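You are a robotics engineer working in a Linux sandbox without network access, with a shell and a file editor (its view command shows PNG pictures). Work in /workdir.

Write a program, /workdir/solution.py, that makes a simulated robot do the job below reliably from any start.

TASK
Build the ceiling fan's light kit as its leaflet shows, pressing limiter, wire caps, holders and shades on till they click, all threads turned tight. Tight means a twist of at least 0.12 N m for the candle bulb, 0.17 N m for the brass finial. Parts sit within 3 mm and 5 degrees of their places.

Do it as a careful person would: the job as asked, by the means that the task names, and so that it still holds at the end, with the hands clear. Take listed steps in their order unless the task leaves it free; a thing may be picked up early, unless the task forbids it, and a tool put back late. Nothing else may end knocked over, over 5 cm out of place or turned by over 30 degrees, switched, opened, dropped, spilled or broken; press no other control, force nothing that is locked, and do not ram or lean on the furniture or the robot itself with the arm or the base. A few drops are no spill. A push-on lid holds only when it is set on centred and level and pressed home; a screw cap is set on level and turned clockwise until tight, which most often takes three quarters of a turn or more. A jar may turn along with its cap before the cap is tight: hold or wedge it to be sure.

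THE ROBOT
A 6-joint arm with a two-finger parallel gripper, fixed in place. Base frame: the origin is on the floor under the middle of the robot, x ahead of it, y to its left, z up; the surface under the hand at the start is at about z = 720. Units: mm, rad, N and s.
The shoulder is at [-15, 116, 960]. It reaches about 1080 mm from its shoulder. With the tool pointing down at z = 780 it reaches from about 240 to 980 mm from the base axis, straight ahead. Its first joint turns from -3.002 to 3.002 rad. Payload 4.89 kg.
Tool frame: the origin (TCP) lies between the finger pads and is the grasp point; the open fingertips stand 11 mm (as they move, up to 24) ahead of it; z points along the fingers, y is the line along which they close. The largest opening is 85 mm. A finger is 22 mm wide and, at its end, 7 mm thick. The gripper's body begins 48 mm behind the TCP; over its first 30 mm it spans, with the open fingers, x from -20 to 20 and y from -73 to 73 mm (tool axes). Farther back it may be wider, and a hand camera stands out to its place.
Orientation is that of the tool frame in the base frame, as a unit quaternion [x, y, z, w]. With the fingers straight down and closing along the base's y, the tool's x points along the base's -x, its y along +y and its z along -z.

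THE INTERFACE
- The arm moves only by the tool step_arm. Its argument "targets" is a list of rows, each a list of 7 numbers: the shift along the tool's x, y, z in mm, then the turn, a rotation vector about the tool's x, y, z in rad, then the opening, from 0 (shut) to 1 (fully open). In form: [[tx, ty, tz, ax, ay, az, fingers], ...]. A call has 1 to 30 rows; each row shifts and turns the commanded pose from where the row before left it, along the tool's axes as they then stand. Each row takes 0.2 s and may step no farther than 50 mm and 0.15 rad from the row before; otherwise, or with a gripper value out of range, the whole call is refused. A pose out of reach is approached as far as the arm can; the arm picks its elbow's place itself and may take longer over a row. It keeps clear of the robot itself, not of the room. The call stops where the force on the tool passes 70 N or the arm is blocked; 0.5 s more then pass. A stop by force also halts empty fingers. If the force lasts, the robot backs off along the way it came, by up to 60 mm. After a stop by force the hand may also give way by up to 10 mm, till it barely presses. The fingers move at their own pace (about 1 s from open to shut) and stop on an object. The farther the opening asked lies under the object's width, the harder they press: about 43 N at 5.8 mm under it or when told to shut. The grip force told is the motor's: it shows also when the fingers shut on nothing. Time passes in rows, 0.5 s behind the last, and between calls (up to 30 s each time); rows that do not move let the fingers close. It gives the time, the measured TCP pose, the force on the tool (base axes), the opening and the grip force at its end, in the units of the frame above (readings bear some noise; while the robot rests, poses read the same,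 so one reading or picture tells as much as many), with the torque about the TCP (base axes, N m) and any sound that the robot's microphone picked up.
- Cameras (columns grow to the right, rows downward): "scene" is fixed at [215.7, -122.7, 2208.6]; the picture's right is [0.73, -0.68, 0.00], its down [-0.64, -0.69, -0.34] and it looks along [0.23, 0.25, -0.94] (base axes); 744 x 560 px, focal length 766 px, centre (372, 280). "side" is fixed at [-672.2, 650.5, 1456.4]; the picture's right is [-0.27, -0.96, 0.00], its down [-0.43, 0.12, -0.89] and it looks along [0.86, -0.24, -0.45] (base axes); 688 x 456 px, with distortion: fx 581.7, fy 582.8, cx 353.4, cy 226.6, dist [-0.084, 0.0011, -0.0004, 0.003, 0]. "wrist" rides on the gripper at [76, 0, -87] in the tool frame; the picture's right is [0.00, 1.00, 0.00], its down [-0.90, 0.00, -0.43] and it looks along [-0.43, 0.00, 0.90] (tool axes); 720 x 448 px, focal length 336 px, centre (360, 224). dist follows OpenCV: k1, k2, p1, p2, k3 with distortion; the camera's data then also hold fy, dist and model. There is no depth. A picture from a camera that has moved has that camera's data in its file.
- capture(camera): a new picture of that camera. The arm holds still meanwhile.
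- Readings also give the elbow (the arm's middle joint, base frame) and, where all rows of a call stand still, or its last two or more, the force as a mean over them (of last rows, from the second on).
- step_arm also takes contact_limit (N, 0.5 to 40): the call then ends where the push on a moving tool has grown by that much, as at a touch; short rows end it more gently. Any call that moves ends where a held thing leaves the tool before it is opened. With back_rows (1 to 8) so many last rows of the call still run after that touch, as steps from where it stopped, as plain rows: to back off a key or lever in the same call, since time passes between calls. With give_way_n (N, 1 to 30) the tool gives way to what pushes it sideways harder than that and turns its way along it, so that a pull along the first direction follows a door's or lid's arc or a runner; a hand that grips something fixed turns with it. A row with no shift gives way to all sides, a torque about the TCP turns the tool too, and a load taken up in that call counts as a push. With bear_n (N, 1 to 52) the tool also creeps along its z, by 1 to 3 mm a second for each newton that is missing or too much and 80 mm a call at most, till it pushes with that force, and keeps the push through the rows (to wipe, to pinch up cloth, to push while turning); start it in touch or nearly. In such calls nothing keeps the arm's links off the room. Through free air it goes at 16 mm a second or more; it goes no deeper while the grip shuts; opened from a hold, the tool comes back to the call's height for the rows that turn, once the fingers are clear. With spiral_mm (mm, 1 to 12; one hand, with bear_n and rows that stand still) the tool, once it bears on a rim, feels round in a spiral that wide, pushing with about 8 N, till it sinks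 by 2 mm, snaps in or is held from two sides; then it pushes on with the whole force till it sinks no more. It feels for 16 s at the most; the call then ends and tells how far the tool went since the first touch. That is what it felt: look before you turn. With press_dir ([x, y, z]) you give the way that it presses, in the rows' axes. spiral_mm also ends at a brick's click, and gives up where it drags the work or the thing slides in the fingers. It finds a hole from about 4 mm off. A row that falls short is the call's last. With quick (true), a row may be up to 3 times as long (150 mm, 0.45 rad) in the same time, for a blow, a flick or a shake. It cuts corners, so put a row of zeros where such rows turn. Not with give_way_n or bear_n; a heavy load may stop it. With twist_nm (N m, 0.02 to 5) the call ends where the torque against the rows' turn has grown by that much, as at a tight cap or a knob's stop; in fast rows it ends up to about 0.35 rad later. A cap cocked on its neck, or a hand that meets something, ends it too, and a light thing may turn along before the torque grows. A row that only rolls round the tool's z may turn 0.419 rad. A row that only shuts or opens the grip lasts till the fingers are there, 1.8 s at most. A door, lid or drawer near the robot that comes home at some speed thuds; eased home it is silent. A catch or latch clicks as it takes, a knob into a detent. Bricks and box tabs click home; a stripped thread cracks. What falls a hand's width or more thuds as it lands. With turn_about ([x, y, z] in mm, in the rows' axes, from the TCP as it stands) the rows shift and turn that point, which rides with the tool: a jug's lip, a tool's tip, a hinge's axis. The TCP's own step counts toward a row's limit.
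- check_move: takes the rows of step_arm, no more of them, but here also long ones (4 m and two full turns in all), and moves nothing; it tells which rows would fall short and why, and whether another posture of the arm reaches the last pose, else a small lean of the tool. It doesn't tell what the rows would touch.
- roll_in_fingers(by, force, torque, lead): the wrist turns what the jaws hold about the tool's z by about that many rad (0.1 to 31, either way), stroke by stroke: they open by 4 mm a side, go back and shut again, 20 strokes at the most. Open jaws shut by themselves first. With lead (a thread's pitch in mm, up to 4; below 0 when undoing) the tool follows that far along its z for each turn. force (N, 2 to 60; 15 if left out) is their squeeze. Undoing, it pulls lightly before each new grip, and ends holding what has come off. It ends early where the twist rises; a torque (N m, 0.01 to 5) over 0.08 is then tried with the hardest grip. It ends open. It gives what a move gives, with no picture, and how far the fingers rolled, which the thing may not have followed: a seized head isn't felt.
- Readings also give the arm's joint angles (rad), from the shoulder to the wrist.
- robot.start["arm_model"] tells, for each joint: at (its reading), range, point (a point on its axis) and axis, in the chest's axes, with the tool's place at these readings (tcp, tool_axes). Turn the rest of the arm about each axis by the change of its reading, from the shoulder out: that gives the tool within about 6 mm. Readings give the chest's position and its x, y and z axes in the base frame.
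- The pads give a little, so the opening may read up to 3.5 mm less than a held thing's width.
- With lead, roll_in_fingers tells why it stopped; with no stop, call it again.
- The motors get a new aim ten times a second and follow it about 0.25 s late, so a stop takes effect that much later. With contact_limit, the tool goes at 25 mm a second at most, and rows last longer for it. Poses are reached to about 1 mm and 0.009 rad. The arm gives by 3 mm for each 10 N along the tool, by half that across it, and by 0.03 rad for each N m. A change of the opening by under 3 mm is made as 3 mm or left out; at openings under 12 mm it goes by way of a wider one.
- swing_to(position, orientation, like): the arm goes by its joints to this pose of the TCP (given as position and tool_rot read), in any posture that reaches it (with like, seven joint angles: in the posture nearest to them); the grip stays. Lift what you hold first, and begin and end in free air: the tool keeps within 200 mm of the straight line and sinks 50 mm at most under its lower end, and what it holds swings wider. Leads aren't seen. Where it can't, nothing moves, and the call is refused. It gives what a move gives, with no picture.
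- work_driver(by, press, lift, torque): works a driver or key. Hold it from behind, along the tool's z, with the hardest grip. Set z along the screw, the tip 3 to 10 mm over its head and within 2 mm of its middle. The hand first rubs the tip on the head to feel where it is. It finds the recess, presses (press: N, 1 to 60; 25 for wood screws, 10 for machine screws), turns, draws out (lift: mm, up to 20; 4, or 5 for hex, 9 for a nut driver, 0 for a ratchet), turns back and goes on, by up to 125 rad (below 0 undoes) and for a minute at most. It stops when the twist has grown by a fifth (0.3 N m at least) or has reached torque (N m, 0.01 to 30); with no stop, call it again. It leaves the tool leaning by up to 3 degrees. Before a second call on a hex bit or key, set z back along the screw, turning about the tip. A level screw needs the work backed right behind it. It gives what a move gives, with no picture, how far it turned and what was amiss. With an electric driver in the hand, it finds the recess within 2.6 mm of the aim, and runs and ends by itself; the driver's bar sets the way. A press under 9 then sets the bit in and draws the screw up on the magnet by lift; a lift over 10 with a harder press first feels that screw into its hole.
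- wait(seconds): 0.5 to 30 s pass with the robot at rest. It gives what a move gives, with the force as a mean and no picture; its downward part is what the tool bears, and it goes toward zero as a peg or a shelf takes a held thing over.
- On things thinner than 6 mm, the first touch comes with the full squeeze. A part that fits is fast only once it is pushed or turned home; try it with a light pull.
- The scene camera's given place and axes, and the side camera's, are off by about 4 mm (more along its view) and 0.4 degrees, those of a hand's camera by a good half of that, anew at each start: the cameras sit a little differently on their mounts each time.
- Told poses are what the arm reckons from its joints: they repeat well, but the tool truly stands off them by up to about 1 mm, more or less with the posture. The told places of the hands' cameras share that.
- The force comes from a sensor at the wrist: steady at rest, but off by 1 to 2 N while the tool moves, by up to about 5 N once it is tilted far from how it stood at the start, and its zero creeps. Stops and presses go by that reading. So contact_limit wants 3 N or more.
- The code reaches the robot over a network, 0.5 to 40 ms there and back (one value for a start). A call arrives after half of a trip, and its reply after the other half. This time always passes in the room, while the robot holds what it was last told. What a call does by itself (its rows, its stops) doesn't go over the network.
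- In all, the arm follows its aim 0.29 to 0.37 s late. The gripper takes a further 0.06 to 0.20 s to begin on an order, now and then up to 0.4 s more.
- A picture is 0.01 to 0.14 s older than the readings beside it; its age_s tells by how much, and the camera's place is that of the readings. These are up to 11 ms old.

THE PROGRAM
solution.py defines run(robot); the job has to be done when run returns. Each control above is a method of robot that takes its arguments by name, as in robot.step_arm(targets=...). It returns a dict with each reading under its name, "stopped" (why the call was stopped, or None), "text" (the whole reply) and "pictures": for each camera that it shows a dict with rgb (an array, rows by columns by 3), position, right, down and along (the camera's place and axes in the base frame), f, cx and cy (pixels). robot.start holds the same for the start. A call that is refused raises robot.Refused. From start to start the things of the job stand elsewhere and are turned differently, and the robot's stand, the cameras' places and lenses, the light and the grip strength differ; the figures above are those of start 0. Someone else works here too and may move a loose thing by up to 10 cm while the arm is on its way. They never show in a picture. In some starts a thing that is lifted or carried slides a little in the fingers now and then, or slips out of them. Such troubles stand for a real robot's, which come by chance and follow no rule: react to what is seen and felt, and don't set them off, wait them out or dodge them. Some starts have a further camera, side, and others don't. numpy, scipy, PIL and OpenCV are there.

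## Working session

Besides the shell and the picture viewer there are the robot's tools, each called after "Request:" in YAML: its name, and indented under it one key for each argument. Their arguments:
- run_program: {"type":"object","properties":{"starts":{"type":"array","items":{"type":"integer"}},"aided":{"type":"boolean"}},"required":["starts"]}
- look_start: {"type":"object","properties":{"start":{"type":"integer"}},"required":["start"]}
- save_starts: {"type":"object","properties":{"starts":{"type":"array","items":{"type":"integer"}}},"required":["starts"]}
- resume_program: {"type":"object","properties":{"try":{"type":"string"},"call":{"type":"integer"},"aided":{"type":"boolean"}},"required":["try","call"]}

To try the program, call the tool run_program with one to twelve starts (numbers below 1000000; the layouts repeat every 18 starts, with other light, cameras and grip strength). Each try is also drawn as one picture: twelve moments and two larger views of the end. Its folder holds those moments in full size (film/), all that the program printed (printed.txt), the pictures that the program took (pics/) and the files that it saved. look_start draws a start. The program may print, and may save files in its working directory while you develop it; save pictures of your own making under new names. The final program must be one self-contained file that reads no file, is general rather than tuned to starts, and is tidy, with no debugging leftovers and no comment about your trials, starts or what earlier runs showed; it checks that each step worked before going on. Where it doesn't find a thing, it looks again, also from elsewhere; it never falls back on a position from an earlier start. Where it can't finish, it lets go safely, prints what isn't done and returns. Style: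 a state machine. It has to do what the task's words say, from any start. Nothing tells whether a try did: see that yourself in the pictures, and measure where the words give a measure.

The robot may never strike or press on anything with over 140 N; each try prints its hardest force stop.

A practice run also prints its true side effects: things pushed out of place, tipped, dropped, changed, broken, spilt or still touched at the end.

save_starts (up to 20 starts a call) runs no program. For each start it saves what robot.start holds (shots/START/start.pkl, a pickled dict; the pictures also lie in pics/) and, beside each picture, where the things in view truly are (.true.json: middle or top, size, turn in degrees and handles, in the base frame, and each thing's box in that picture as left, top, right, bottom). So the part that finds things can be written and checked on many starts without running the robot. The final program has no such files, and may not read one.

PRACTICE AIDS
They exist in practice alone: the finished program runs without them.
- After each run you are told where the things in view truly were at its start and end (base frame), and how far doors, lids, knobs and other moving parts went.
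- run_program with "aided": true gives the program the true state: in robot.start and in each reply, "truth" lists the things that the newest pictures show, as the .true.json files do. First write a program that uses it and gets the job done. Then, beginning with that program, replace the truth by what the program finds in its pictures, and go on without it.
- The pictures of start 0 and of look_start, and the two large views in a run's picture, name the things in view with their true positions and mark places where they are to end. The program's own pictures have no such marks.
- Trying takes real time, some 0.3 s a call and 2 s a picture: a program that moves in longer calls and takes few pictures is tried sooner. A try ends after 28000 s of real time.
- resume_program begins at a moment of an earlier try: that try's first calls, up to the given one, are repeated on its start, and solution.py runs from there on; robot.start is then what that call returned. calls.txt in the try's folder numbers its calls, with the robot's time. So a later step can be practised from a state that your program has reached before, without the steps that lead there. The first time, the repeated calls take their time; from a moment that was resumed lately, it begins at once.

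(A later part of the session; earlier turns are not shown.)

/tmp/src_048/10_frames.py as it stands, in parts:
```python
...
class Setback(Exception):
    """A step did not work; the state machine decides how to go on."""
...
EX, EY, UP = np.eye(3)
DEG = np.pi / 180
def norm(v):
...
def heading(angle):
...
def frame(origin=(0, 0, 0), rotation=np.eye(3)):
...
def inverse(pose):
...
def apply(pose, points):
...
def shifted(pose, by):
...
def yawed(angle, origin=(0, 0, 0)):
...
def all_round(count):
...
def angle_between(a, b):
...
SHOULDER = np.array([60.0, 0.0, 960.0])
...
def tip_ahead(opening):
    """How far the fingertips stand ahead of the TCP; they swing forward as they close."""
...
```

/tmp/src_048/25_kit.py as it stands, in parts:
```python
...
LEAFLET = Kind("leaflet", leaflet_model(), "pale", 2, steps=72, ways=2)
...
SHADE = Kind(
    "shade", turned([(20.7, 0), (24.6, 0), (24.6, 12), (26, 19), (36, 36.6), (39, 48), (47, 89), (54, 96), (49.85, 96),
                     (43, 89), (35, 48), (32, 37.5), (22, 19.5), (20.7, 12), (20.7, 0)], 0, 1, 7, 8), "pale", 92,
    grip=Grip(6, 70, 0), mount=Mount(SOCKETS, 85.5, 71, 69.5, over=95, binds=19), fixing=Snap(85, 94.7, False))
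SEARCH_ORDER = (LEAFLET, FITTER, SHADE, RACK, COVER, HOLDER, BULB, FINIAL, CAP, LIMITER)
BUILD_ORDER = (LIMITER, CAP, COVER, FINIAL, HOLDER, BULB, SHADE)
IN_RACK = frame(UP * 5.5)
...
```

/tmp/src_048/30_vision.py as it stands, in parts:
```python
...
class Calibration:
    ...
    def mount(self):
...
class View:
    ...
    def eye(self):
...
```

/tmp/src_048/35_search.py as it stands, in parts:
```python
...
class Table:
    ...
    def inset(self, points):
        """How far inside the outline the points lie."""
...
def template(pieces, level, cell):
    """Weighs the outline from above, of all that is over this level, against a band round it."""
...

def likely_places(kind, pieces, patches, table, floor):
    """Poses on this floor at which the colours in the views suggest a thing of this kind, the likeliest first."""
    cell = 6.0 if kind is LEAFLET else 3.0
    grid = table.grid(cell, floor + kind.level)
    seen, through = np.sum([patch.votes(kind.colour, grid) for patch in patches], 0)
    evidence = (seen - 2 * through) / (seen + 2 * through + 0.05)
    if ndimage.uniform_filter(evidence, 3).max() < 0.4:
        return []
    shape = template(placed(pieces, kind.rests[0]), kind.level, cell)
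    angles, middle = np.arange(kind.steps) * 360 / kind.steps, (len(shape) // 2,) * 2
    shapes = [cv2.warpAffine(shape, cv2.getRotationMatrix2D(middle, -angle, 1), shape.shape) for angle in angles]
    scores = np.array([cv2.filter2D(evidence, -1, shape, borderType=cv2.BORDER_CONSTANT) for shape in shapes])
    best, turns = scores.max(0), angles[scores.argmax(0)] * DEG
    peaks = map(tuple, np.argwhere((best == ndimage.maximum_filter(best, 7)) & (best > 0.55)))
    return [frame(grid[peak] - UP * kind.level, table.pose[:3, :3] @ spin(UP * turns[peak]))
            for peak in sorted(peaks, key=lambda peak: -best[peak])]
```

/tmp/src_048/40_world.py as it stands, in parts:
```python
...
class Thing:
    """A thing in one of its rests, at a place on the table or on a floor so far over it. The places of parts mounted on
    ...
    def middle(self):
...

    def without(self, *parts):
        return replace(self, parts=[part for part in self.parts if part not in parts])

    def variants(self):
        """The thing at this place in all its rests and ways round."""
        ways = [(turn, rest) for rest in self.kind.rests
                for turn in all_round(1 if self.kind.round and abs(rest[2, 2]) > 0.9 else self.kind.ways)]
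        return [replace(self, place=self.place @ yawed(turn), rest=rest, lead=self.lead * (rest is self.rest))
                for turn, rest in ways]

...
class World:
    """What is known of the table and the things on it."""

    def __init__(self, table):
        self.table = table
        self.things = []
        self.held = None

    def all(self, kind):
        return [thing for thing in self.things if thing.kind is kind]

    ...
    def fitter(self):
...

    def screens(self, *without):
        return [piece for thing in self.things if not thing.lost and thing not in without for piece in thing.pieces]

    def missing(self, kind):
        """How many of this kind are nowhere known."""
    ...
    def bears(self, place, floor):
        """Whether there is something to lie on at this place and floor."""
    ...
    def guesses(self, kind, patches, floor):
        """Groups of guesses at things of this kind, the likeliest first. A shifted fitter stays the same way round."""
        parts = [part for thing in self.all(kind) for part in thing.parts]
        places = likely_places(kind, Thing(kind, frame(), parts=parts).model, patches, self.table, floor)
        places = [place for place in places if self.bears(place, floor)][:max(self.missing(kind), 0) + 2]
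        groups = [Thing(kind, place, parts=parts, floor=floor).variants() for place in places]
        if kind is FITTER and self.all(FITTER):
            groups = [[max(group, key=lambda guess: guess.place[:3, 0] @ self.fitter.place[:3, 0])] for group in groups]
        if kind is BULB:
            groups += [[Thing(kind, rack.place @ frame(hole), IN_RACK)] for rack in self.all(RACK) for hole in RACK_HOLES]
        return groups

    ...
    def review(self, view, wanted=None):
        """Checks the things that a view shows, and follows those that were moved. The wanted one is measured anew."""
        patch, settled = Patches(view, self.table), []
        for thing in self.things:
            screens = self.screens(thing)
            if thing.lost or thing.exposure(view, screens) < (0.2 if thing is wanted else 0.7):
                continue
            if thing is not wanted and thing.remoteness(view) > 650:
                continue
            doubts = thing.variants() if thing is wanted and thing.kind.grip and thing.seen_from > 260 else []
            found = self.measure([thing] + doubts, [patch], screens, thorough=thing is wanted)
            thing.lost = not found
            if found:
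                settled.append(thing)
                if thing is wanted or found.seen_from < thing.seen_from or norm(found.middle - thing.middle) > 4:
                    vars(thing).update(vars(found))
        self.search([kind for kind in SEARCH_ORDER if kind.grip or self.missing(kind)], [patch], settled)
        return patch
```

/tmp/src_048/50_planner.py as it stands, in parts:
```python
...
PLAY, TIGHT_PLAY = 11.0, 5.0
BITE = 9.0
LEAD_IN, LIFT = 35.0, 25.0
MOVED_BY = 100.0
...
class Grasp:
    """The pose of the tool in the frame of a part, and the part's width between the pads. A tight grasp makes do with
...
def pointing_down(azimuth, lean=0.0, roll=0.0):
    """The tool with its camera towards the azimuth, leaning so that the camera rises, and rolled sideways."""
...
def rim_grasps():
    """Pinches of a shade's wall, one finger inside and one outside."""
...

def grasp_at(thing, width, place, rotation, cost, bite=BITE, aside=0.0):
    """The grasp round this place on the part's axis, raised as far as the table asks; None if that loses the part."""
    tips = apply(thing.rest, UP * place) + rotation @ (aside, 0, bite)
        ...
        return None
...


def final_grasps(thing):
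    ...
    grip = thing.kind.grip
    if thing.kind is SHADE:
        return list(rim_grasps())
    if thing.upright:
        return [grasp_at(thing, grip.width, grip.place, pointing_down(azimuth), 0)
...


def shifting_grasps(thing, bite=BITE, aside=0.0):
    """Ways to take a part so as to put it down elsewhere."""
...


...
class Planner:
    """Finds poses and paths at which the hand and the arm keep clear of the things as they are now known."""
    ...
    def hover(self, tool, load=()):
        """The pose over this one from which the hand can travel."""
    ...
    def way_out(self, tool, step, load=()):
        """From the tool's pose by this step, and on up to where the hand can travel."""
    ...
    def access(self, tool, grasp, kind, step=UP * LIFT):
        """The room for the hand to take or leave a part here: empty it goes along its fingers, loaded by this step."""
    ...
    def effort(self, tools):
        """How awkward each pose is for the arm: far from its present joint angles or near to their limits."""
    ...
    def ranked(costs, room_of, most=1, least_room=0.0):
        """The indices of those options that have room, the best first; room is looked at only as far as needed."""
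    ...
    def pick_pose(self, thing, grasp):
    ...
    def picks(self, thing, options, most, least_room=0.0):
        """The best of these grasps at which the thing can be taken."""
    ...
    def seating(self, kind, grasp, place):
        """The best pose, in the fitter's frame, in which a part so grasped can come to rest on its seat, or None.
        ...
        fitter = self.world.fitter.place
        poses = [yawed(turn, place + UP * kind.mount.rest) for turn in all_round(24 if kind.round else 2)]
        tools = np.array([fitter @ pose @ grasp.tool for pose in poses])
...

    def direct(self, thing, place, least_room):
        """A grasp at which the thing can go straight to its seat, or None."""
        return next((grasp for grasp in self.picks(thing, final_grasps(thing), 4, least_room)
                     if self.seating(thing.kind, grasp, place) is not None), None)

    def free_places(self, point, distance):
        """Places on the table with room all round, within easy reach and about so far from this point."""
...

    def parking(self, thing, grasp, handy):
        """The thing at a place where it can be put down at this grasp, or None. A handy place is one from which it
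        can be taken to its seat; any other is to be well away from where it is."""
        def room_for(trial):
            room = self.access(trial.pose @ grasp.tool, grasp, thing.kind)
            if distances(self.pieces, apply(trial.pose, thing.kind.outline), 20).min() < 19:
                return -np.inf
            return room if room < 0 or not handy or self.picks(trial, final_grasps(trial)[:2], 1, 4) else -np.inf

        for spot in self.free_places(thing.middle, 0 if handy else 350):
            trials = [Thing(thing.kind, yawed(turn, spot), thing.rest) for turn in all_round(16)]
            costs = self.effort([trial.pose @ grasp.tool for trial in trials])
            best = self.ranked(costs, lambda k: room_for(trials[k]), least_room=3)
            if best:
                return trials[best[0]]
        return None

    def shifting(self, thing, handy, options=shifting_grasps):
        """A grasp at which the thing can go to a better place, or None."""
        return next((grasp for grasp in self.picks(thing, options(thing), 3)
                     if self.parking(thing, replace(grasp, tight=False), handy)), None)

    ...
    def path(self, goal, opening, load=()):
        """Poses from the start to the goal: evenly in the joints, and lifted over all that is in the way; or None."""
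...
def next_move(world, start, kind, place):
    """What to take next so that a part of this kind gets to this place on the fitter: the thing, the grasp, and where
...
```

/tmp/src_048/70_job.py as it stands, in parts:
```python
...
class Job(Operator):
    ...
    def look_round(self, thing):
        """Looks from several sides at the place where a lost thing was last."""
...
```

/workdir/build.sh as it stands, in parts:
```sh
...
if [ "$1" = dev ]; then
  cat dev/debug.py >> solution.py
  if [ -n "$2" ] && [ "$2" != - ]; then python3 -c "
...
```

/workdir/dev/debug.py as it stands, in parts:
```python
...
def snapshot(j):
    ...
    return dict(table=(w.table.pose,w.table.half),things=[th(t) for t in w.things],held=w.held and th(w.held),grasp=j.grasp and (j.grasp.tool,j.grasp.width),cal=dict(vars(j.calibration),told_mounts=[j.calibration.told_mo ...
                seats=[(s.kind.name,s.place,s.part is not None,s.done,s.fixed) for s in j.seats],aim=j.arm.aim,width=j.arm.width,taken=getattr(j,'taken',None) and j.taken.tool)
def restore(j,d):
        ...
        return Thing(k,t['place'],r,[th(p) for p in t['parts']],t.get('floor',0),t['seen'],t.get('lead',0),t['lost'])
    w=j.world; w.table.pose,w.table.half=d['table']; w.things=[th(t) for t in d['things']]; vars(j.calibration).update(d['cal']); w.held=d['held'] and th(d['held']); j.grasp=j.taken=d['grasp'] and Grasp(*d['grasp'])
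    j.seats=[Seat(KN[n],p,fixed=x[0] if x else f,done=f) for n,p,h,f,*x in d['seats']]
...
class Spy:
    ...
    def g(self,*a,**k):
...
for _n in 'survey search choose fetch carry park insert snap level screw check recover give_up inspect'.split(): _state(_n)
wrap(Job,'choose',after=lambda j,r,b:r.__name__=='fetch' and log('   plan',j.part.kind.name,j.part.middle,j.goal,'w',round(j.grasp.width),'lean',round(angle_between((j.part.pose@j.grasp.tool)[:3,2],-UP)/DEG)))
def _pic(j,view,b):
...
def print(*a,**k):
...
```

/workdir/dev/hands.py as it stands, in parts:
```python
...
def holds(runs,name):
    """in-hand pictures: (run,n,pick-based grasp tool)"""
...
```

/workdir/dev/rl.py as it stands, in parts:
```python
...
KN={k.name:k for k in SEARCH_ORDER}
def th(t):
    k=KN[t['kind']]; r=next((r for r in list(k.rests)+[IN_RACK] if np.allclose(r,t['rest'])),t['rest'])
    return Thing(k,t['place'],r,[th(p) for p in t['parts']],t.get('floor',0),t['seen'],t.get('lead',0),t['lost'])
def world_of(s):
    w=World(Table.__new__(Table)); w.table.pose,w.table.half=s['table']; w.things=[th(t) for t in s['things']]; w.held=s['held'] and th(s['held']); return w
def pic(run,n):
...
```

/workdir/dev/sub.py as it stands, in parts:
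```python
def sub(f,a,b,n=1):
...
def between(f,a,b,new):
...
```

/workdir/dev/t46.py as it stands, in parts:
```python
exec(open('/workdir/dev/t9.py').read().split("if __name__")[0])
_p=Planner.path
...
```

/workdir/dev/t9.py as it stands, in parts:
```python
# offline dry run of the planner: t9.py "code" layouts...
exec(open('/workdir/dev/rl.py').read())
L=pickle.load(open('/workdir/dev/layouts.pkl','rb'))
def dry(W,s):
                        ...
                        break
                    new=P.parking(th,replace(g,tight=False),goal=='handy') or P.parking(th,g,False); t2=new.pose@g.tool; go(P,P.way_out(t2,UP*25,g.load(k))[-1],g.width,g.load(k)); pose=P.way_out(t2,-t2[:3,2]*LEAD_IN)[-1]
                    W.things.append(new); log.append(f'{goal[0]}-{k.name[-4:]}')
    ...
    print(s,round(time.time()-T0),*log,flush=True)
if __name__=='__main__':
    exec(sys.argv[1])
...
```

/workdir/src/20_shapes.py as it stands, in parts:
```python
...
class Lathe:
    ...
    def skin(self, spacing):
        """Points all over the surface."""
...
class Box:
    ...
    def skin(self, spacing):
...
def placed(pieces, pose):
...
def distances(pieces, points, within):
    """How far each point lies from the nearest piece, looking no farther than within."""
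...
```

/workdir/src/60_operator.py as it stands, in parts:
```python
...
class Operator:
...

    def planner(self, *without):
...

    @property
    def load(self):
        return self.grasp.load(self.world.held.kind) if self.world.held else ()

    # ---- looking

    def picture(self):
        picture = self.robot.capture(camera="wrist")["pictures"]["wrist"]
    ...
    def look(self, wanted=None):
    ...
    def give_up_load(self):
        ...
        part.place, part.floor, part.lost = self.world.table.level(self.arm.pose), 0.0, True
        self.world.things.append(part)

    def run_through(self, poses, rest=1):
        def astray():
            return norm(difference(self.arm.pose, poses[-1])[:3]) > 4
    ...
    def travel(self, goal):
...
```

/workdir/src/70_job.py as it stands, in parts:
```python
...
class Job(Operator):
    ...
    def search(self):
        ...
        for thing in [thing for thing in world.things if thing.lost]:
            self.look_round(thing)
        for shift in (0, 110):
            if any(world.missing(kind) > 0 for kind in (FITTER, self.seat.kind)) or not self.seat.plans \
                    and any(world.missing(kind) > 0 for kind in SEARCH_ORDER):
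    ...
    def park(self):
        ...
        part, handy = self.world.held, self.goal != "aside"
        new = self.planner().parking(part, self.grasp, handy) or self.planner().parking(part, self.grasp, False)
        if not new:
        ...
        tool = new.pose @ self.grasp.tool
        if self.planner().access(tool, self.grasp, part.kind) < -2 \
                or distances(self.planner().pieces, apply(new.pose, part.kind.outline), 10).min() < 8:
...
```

```bash
cd /workdir && python3 - <<'E'
exec(open('/workdir/dev/sub.py').read())
W='src/40_world.py'
sub(W,'''    def without(self, *parts):''','''    @property
    def better_rests(self):
        """The rests that a fallen thing may be turned into, the best first."""
        rests = self.kind.rests + self.kind.falls
        return next((rests[:k] for k in range(len(self.kind.rests), len(rests)) if rests[k] is self.rest), ())

    def without(self, *parts):''')
sub(W,'''    def variants(self):
        """The thing at this place in all its rests and ways round."""
        ways = [(turn, rest) for rest in self.kind.rests
''','''    def variants(self, falls):
        """The thing at this place in all its rests and in these falls, and all ways round."""
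        ways = [(turn, rest) for rest in self.kind.rests + falls
''')
sub(W,'''    """What is known of the table and the things on it."""
''','''    """What is known of the table and the things on it. Things of an upset kind may have fallen over."""
''')
sub(W,'''        self.held = None

''','''        self.held = None
        self.upset = set()

''')
sub(W,'''    def screens(self, *without):''','''    def falls(self, kind):
        return kind.falls if kind in self.upset else ()

    def screens(self, *without):''')
sub(W,'''        places = likely_places(kind, Thing(kind, frame(), parts=parts).model, patches, self.table, floor)
        places = [place for place in places if self.bears(place, floor)][:max(self.missing(kind), 0) + 2]
        groups = [Thing(kind, place, parts=parts, floor=floor).variants() for place in places]
''','''        groups = []
        for rest in kind.rests[:1] + self.falls(kind):
            places = likely_places(Thing(kind, frame(), rest, parts, floor), patches, self.table)
            places = [place for place in places if self.bears(place, floor)][:max(self.missing(kind), 0) + 2]
            groups += [Thing(kind, place, parts=parts, floor=floor).variants(self.falls(kind)) for place in places]
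''')
sub(W,'''            doubts = thing.variants() if thing is wanted and thing.kind.grip and thing.seen_from > 260 else []
''','''            falls = self.falls(thing.kind)
            doubts = thing.variants(falls) if thing is wanted and thing.kind.grip and (falls or thing.seen_from > 260) else []
''')
S='src/35_search.py'
between(S,'def likely_places','    seen, through','''def likely_places(thing, patches, table):
    """Places at which the colours in the views suggest a thing like this one, the likeliest first."""
    kind = thing.kind
    cell = 6.0 if kind is LEAFLET else 3.0
    level, steps = (apply(thing.rest, UP * kind.level)[2], 24) if thing.better_rests else (kind.level, kind.steps)
    grid = table.grid(cell, thing.floor + level)
''')
sub(S,'template(placed(pieces, kind.rests[0]), kind.level, cell)','template(thing.model, level, cell)')
sub(S,'np.arange(kind.steps) * 360 / kind.steps','np.arange(steps) * 360 / steps')
sub(S,'grid[peak] - UP * kind.level','grid[peak] - UP * level')
P='src/50_planner.py'
between(P,'def grasp_at','def shifting_grasps','''def lowest_corner(tool, width):
    """The height of the lowest corner of the fingertips, as they open round a part of this width."""
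    return tool[2] @ (0, 0, tip_ahead(width), 1) - np.abs(tool[2, :2]) @ (11, (width + PLAY) / 2 + 7)


def tool_round(rest, width, place, rotation, bite=BITE, aside=0.0):
    """The tool round this place on the axis of a part in this rest."""
    return frame(apply(rest, UP * place) + rotation @ (aside, 0, bite - tip_ahead(width)), rotation)


def grasp_at(thing, width, place, rotation, cost, bite=BITE, aside=0.0):
    """The grasp round this place on the part's axis, raised as far as the table asks; None if that loses the part."""
    tool = tool_round(thing.rest, width, place, rotation, bite, aside)
    rise = max(thing.kind.grip.floor - lowest_corner(tool, width), 0)
    across, _, deep = (aside, 0, bite) + rise * rotation[2]
    if abs(rotation[2, 1]) > 0.01 and rise > bite - 3.5 or (aside or bite < BITE) and (abs(across) > 9 or deep < 2):
        return None
    return Grasp(inverse(thing.rest) @ shifted(tool, UP * rise), width, cost)


def final_grasps(thing):
    """Ways to take a part at which it can go to its seat."""
    grip = thing.kind.grip
    if thing.kind is SHADE:
        return list(rim_grasps())
    if thing.upright:
        return [grasp_at(thing, grip.width, grip.place, pointing_down(azimuth), 0) for azimuth in thing.kind.turns]
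    return [grasp_at(thing, grip.width, grip.place, pointing_down(np.pi, lean * DEG), rank)
            for rank, lean in enumerate(grip.leans)]


def turning_grasps(thing):
    """Ways to take a fallen part so that it can be put down in a better rest, or at least in its own."""
    def off_table(tool, width):
        return shifted(tool, UP * max(2 - lowest_corner(tool, width), 0))

    if thing.kind is SHADE:
        yield from rim_grasps()
    for (rank, rest), (width, place, angle), way, lean in itertools.product(
            enumerate(thing.better_rests + (thing.rest,)), thing.kind.grip.holds, (0, 180), np.arange(-48, 57, 8) * DEG):
        put = off_table(tool_round(rest, width, place, pointing_down((angle + way) * DEG, lean)), width)
        for turn in thing.kind.turns:
            pick = thing.rest @ yawed(turn) @ inverse(rest) @ put
            if abs(pick[2, 1]) < 0.01 and pick[2, 2] < -np.cos(MOST_LEAN):
                cost = 7 * rank + 4 * (pick[2, 0] ** 2 + put[2, 0] ** 2) - 2 * pick[2, 0] + abs(place - thing.kind.grip.holds[0][1])
                yield Grasp(inverse(thing.rest) @ off_table(pick, width), width, cost)


def landings(thing, grasp):
    """The rests in which a part so grasped can be put down, the best first, each with the turn about its axis."""
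    for rest in thing.better_rests:
        turn = min(map(yawed, thing.kind.turns), key=lambda turn: (rest @ turn @ grasp.tool)[2, 2])
        tool = rest @ turn @ grasp.tool
        if tool[2, 2] < -np.cos(MOST_LEAN + 0.1) and lowest_corner(tool, grasp.width) > 0:
            yield rest, turn
    yield thing.rest, np.eye(4)


''')
sub(P,'''    if thing.kind is SHADE:
        return list(rim_grasps())
    if not thing.kind.round:''','''    if thing.better_rests:
        return list(turning_grasps(thing))
    if thing.kind is SHADE:
        return list(rim_grasps())
    if not thing.kind.round:''')
sub(P,'''BITE = 9.0
''','''BITE, MOST_LEAN = 9.0, 60 * DEG
''')
sub(P,'''for turn in all_round(24 if kind.round else 2)]''','''for turn in kind.turns]''')
sub(P,'''        return next((grasp for grasp in self.picks(thing, final_grasps(thing), 4, least_room)
                     if self.seating(thing.kind, grasp, place) is not None), None)''','''        grasps = [] if thing.better_rests else self.picks(thing, final_grasps(thing), 4, least_room)
        return next((grasp for grasp in grasps if self.seating(thing.kind, grasp, place) is not None), None)''')
between(P,'    def parking','    def shifting(','''    def parking(self, thing, grasp, handy):
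        """The thing where it can be put down at this grasp, and its turn about its axis there; or None. A handy place
        is one from which it can be taken to its seat; any other is to be well away from where it is."""
        def room_for(trial, tool):
            room = self.access(tool, grasp, thing.kind)
            if distances(self.pieces, apply(trial.pose, thing.kind.outline), 20).min() < 19:
                return -np.inf
            if room < 0 or not handy or trial.better_rests:
                return room
            return room if self.picks(trial, final_grasps(trial)[:2], 1, 4) else -np.inf

        spots = list(self.free_places(thing.middle, 0 if handy else 350))
        for (rest, turn), spot in itertools.product(landings(thing, grasp), spots):
            trials = [Thing(thing.kind, yawed(yaw, spot), rest) for yaw in all_round(16)]
            tools = [trial.pose @ turn @ grasp.tool for trial in trials]
            best = self.ranked(self.effort(tools), lambda k: room_for(trials[k], tools[k]), least_room=3)
            if best:
                return trials[best[0]], turn
        return None

''')
J='src/70_job.py'
between(J,'        new = self.planner().parking','        if self.planner().access(tool','''        parking = self.planner().parking(part, self.grasp, handy) or self.planner().parking(part, self.grasp, False)
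        if not parking:
            raise Setback("there is no place to put the part down")
        new, turn = parking
        self.travel(self.planner().hover(shifted(new.pose @ turn @ self.grasp.tool, UP * LIFT), self.load))
        self.look()
        tool = new.pose @ turn @ self.grasp.tool
''')
sub(J,'''            self.look_round(thing)
        for shift''','''            self.look_round(thing)
        world.upset |= {kind for kind in SEARCH_ORDER if world.missing(kind) > 0}
        for shift''')
sub('src/60_operator.py','''        self.world.things.append(part)

    def run_through''','''        self.world.things.append(part)
        self.world.upset.add(part.kind)

    def run_through''')
sub('dev/t9.py',"new=P.parking(th,replace(g,tight=False),goal=='handy') or P.parking(th,g,False); t2=new.pose@g.tool","new,tn=P.parking(th,replace(g,tight=False),goal=='handy') or P.parking(th,g,False); t2=new.pose@tn@g.tool")
sub('dev/rl.py',"list(k.rests)+[IN_RACK]","list(k.rests+k.falls)+[IN_RACK]")
sub('dev/debug.py',"list(k.rests)+[IN_RACK]","list(k.rests+k.falls)+[IN_RACK]")
sub('dev/debug.py',"aim=j.arm.aim,width","upset=[k.name for k in w.upset],aim=j.arm.aim,width")
sub('dev/debug.py',"w.held=d['held'] and th(d['held']);","w.held=d['held'] and th(d['held']); w.upset={KN[n] for n in d.get('upset',[])};")
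sub('dev/rl.py',"w.held=s['held'] and th(s['held']);","w.held=s['held'] and th(s['held']); w.upset={KN[n] for n in s.get('upset',[])};")
sub('dev/debug.py',"j.goal,'w',round","j.goal,'tilt',round(angle_between(j.part.rest[:3,2],UP)/DEG),'w',round")
E
cat > dev/t55.py <<'E'
# dry runs with one fallen part at a random place
exec(open('/workdir/dev/t9.py').read().split("if __name__")[0])
np.set_printoptions(precision=1,suppress=True)
for seed in range(*map(int,sys.argv[1:3])):
    rng=np.random.default_rng(seed); s=rng.choice(sorted(L)); w=world_of(L[s])
    kind,rest=[(k,r) for k in BUILD_ORDER for r in k.falls][seed%9]
    for k in BUILD_ORDER[:BUILD_ORDER.index(kind)]:
        w.things=[t for t in w.things if t.kind is not k]; w.fitter.parts+=[Thing(k,frame(p+UP*k.mount.home)) for p in k.mount.places]
    t=w.all(kind)[rng.integers(kind.count)]; w.things=[q for q in w.things if q.kind is not kind or q is t]; old=t.place; t.rest=rest
    for _ in range(200):
        t.place=shifted(old@yawed(rng.uniform(0,7)),heading(rng.uniform(0,7))*rng.uniform(0,120)); pts=skin(t.pieces,4)
        if distances(w.screens(t),pts,80).min()>3 and w.table.inset(pts).min()>10 and norm(t.middle[:2]-SHOULDER[:2])<1000: break
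    pose=frame((400,350,1050),pointing_down(np.pi)); out=[]; T0=time.time(); place=kind.mount.places[0]
    for _ in range(5):
        try: th,g,goal=next_move(w,pose,kind,place)
        except Setback as e: out.append('SETBACK'); break
        if goal=='seat': out.append('seat'); break
        P=Planner(w,pose,th); tool=P.pick_pose(th,g)
        if g.push is not None: th.place=shifted(th.place,tool[:3,:3]@g.push); out.append('push'); continue
        if Planner(w,pose).path(P.way_out(tool,-tool[:3,2]*LEAD_IN)[-1],85) is None: out.append('NOPATH')
        pose=P.way_out(tool,UP*25,g.load(th.kind))[-1]; w.things.remove(th); P=Planner(w,pose)
        new,tn=P.parking(th,replace(g,tight=False),goal=='handy') or P.parking(th,g,False); t2=new.pose@tn@g.tool
        if P.path(P.way_out(t2,UP*25,g.load(th.kind))[-1],g.width,g.load(th.kind)) is None: out.append('NOPATH2')
        pose=P.way_out(t2,-t2[:3,2]*LEAD_IN)[-1]; w.things.append(new)
        ln=lambda T:round(np.sign(T[2,0])*angle_between(T[:3,2],-UP)/DEG); tl=lambda q:round(angle_between(q.rest[:3,2],UP)/DEG)
        out.append(f"[{goal[0]} {th.kind.name[-4:]} {tl(th)}>{tl(new)} w{g.width:.0f} lean {ln(tool)}>{ln(t2)}]")
    else: out.append('LOOP')
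    print(seed,kind.name,round(time.time()-T0),'s',*out,flush=True)
E
python3 dev/t55.py 0 27
```

```text
0 limiter 0 s [h iter 90>0 w24 lean -34>56] seatTraceback (most recent call last):
  File "/workdir/dev/t55.py", line 5, in <module>
    rng=np.random.default_rng(seed); s=rng.choice(sorted(L)); w=world_of(L[s])
                                                                ~~~~~~~~^^^^^^
  File "<string>", line 7, in world_of
TypeError: 'Thing' object is not callable
```

```bash
cd /workdir && ls && wc -l src/* && cat build.sh && cat dev/t55.py
```

```text
__pycache__
build.sh
dev
pics
runs
shots
solution.py
src
start0
v
   221 src/10_frames.py
   168 src/20_shapes.py
   194 src/25_kit.py
   214 src/30_vision.py
   134 src/35_search.py
   215 src/40_world.py
   389 src/50_planner.py
   247 src/60_operator.py
   421 src/70_job.py
  2203 total
#!/bin/bash
# build.sh            -> final program
# build.sh dev [state.pkl] [extra.py] -> with logging (and a saved state to resume from)
cd /workdir; cat src/*.py > solution.py
if [ "$1" = dev ]; then
  cat dev/debug.py >> solution.py
  if [ -n "$2" ] && [ "$2" != - ]; then python3 -c "
import sys,re; f=sys.argv[1]; print('RESUME='+repr(open(f,'rb').read())); print('RESUME_CALL='+re.search(r'state_(\d+)',f).group(1))" $2 >> solution.py; fi
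  if [ -n "$3" ]; then cat $3 >> solution.py; fi
fi
python3 -m py_compile solution.py && wc -l solution.py
# dry runs with one fallen part at a random place
exec(open('/workdir/dev/t9.py').read().split("if __name__")[0])
np.set_printoptions(precision=1,suppress=True)
for seed in range(*map(int,sys.argv[1:3])):
    rng=np.random.default_rng(seed); s=rng.choice(sorted(L)); w=world_of(L[s])
    kind,rest=[(k,r) for k in BUILD_ORDER for r in k.falls][seed%9]
    for k in BUILD_ORDER[:BUILD_ORDER.index(kind)]:
        w.things=[t for t in w.things if t.kind is not k]; w.fitter.parts+=[Thing(k,frame(p+UP*k.mount.home)) for p in k.mount.places]
    t=w.all(kind)[rng.integers(kind.count)]; w.things=[q for q in w.things if q.kind is not kind or q is t]; old=t.place; t.rest=rest
    for _ in range(200):
        t.place=shifted(old@yawed(rng.uniform(0,7)),heading(rng.uniform(0,7))*rng.uniform(0,120)); pts=skin(t.pieces,4)
        if distances(w.screens(t),pts,80).min()>3 and w.table.inset(pts).min()>10 and norm(t.middle[:2]-SHOULDER[:2])<1000: break
    pose=frame((400,350,1050),pointing_down(np.pi)); out=[]; T0=time.time(); place=kind.mount.places[0]
    for _ in range(5):
        try: th,g,goal=next_move(w,pose,kind,place)
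        except Setback as e: out.append('SETBACK'); break
        if goal=='seat': out.append('seat'); break
        P=Planner(w,pose,th); tool=P.pick_pose(th,g)
        if g.push is not None: th.place=shifted(th.place,tool[:3,:3]@g.push); out.append('push'); continue
        if Planner(w,pose).path(P.way_out(tool,-tool[:3,2]*LEAD_IN)[-1],85) is None: out.append('NOPATH')
        pose=P.way_out(tool,UP*25,g.load(th.kind))[-1]; w.things.remove(th); P=Planner(w,pose)
        new,tn=P.parking(th,replace(g,tight=False),goal=='handy') or P.parking(th,g,False); t2=new.pose@tn@g.tool
        if P.path(P.way_out(t2,UP*25,g.load(th.kind))[-1],g.width,g.load(th.kind)) is None: out.append('NOPATH2')
        pose=P.way_out(t2,-t2[:3,2]*LEAD_IN)[-1]; w.things.append(new)
        ln=lambda T:round(np.sign(T[2,0])*angle_between(T[:3,2],-UP)/DEG); tl=lambda q:round(angle_between(q.rest[:3,2],UP)/DEG)
        out.append(f"[{goal[0]} {th.kind.name[-4:]} {tl(th)}>{tl(new)} w{g.width:.0f} lean {ln(tool)}>{ln(t2)}]")
    else: out.append('LOOP')
    print(seed,kind.name,round(time.time()-T0),'s',*out,flush=True)
```

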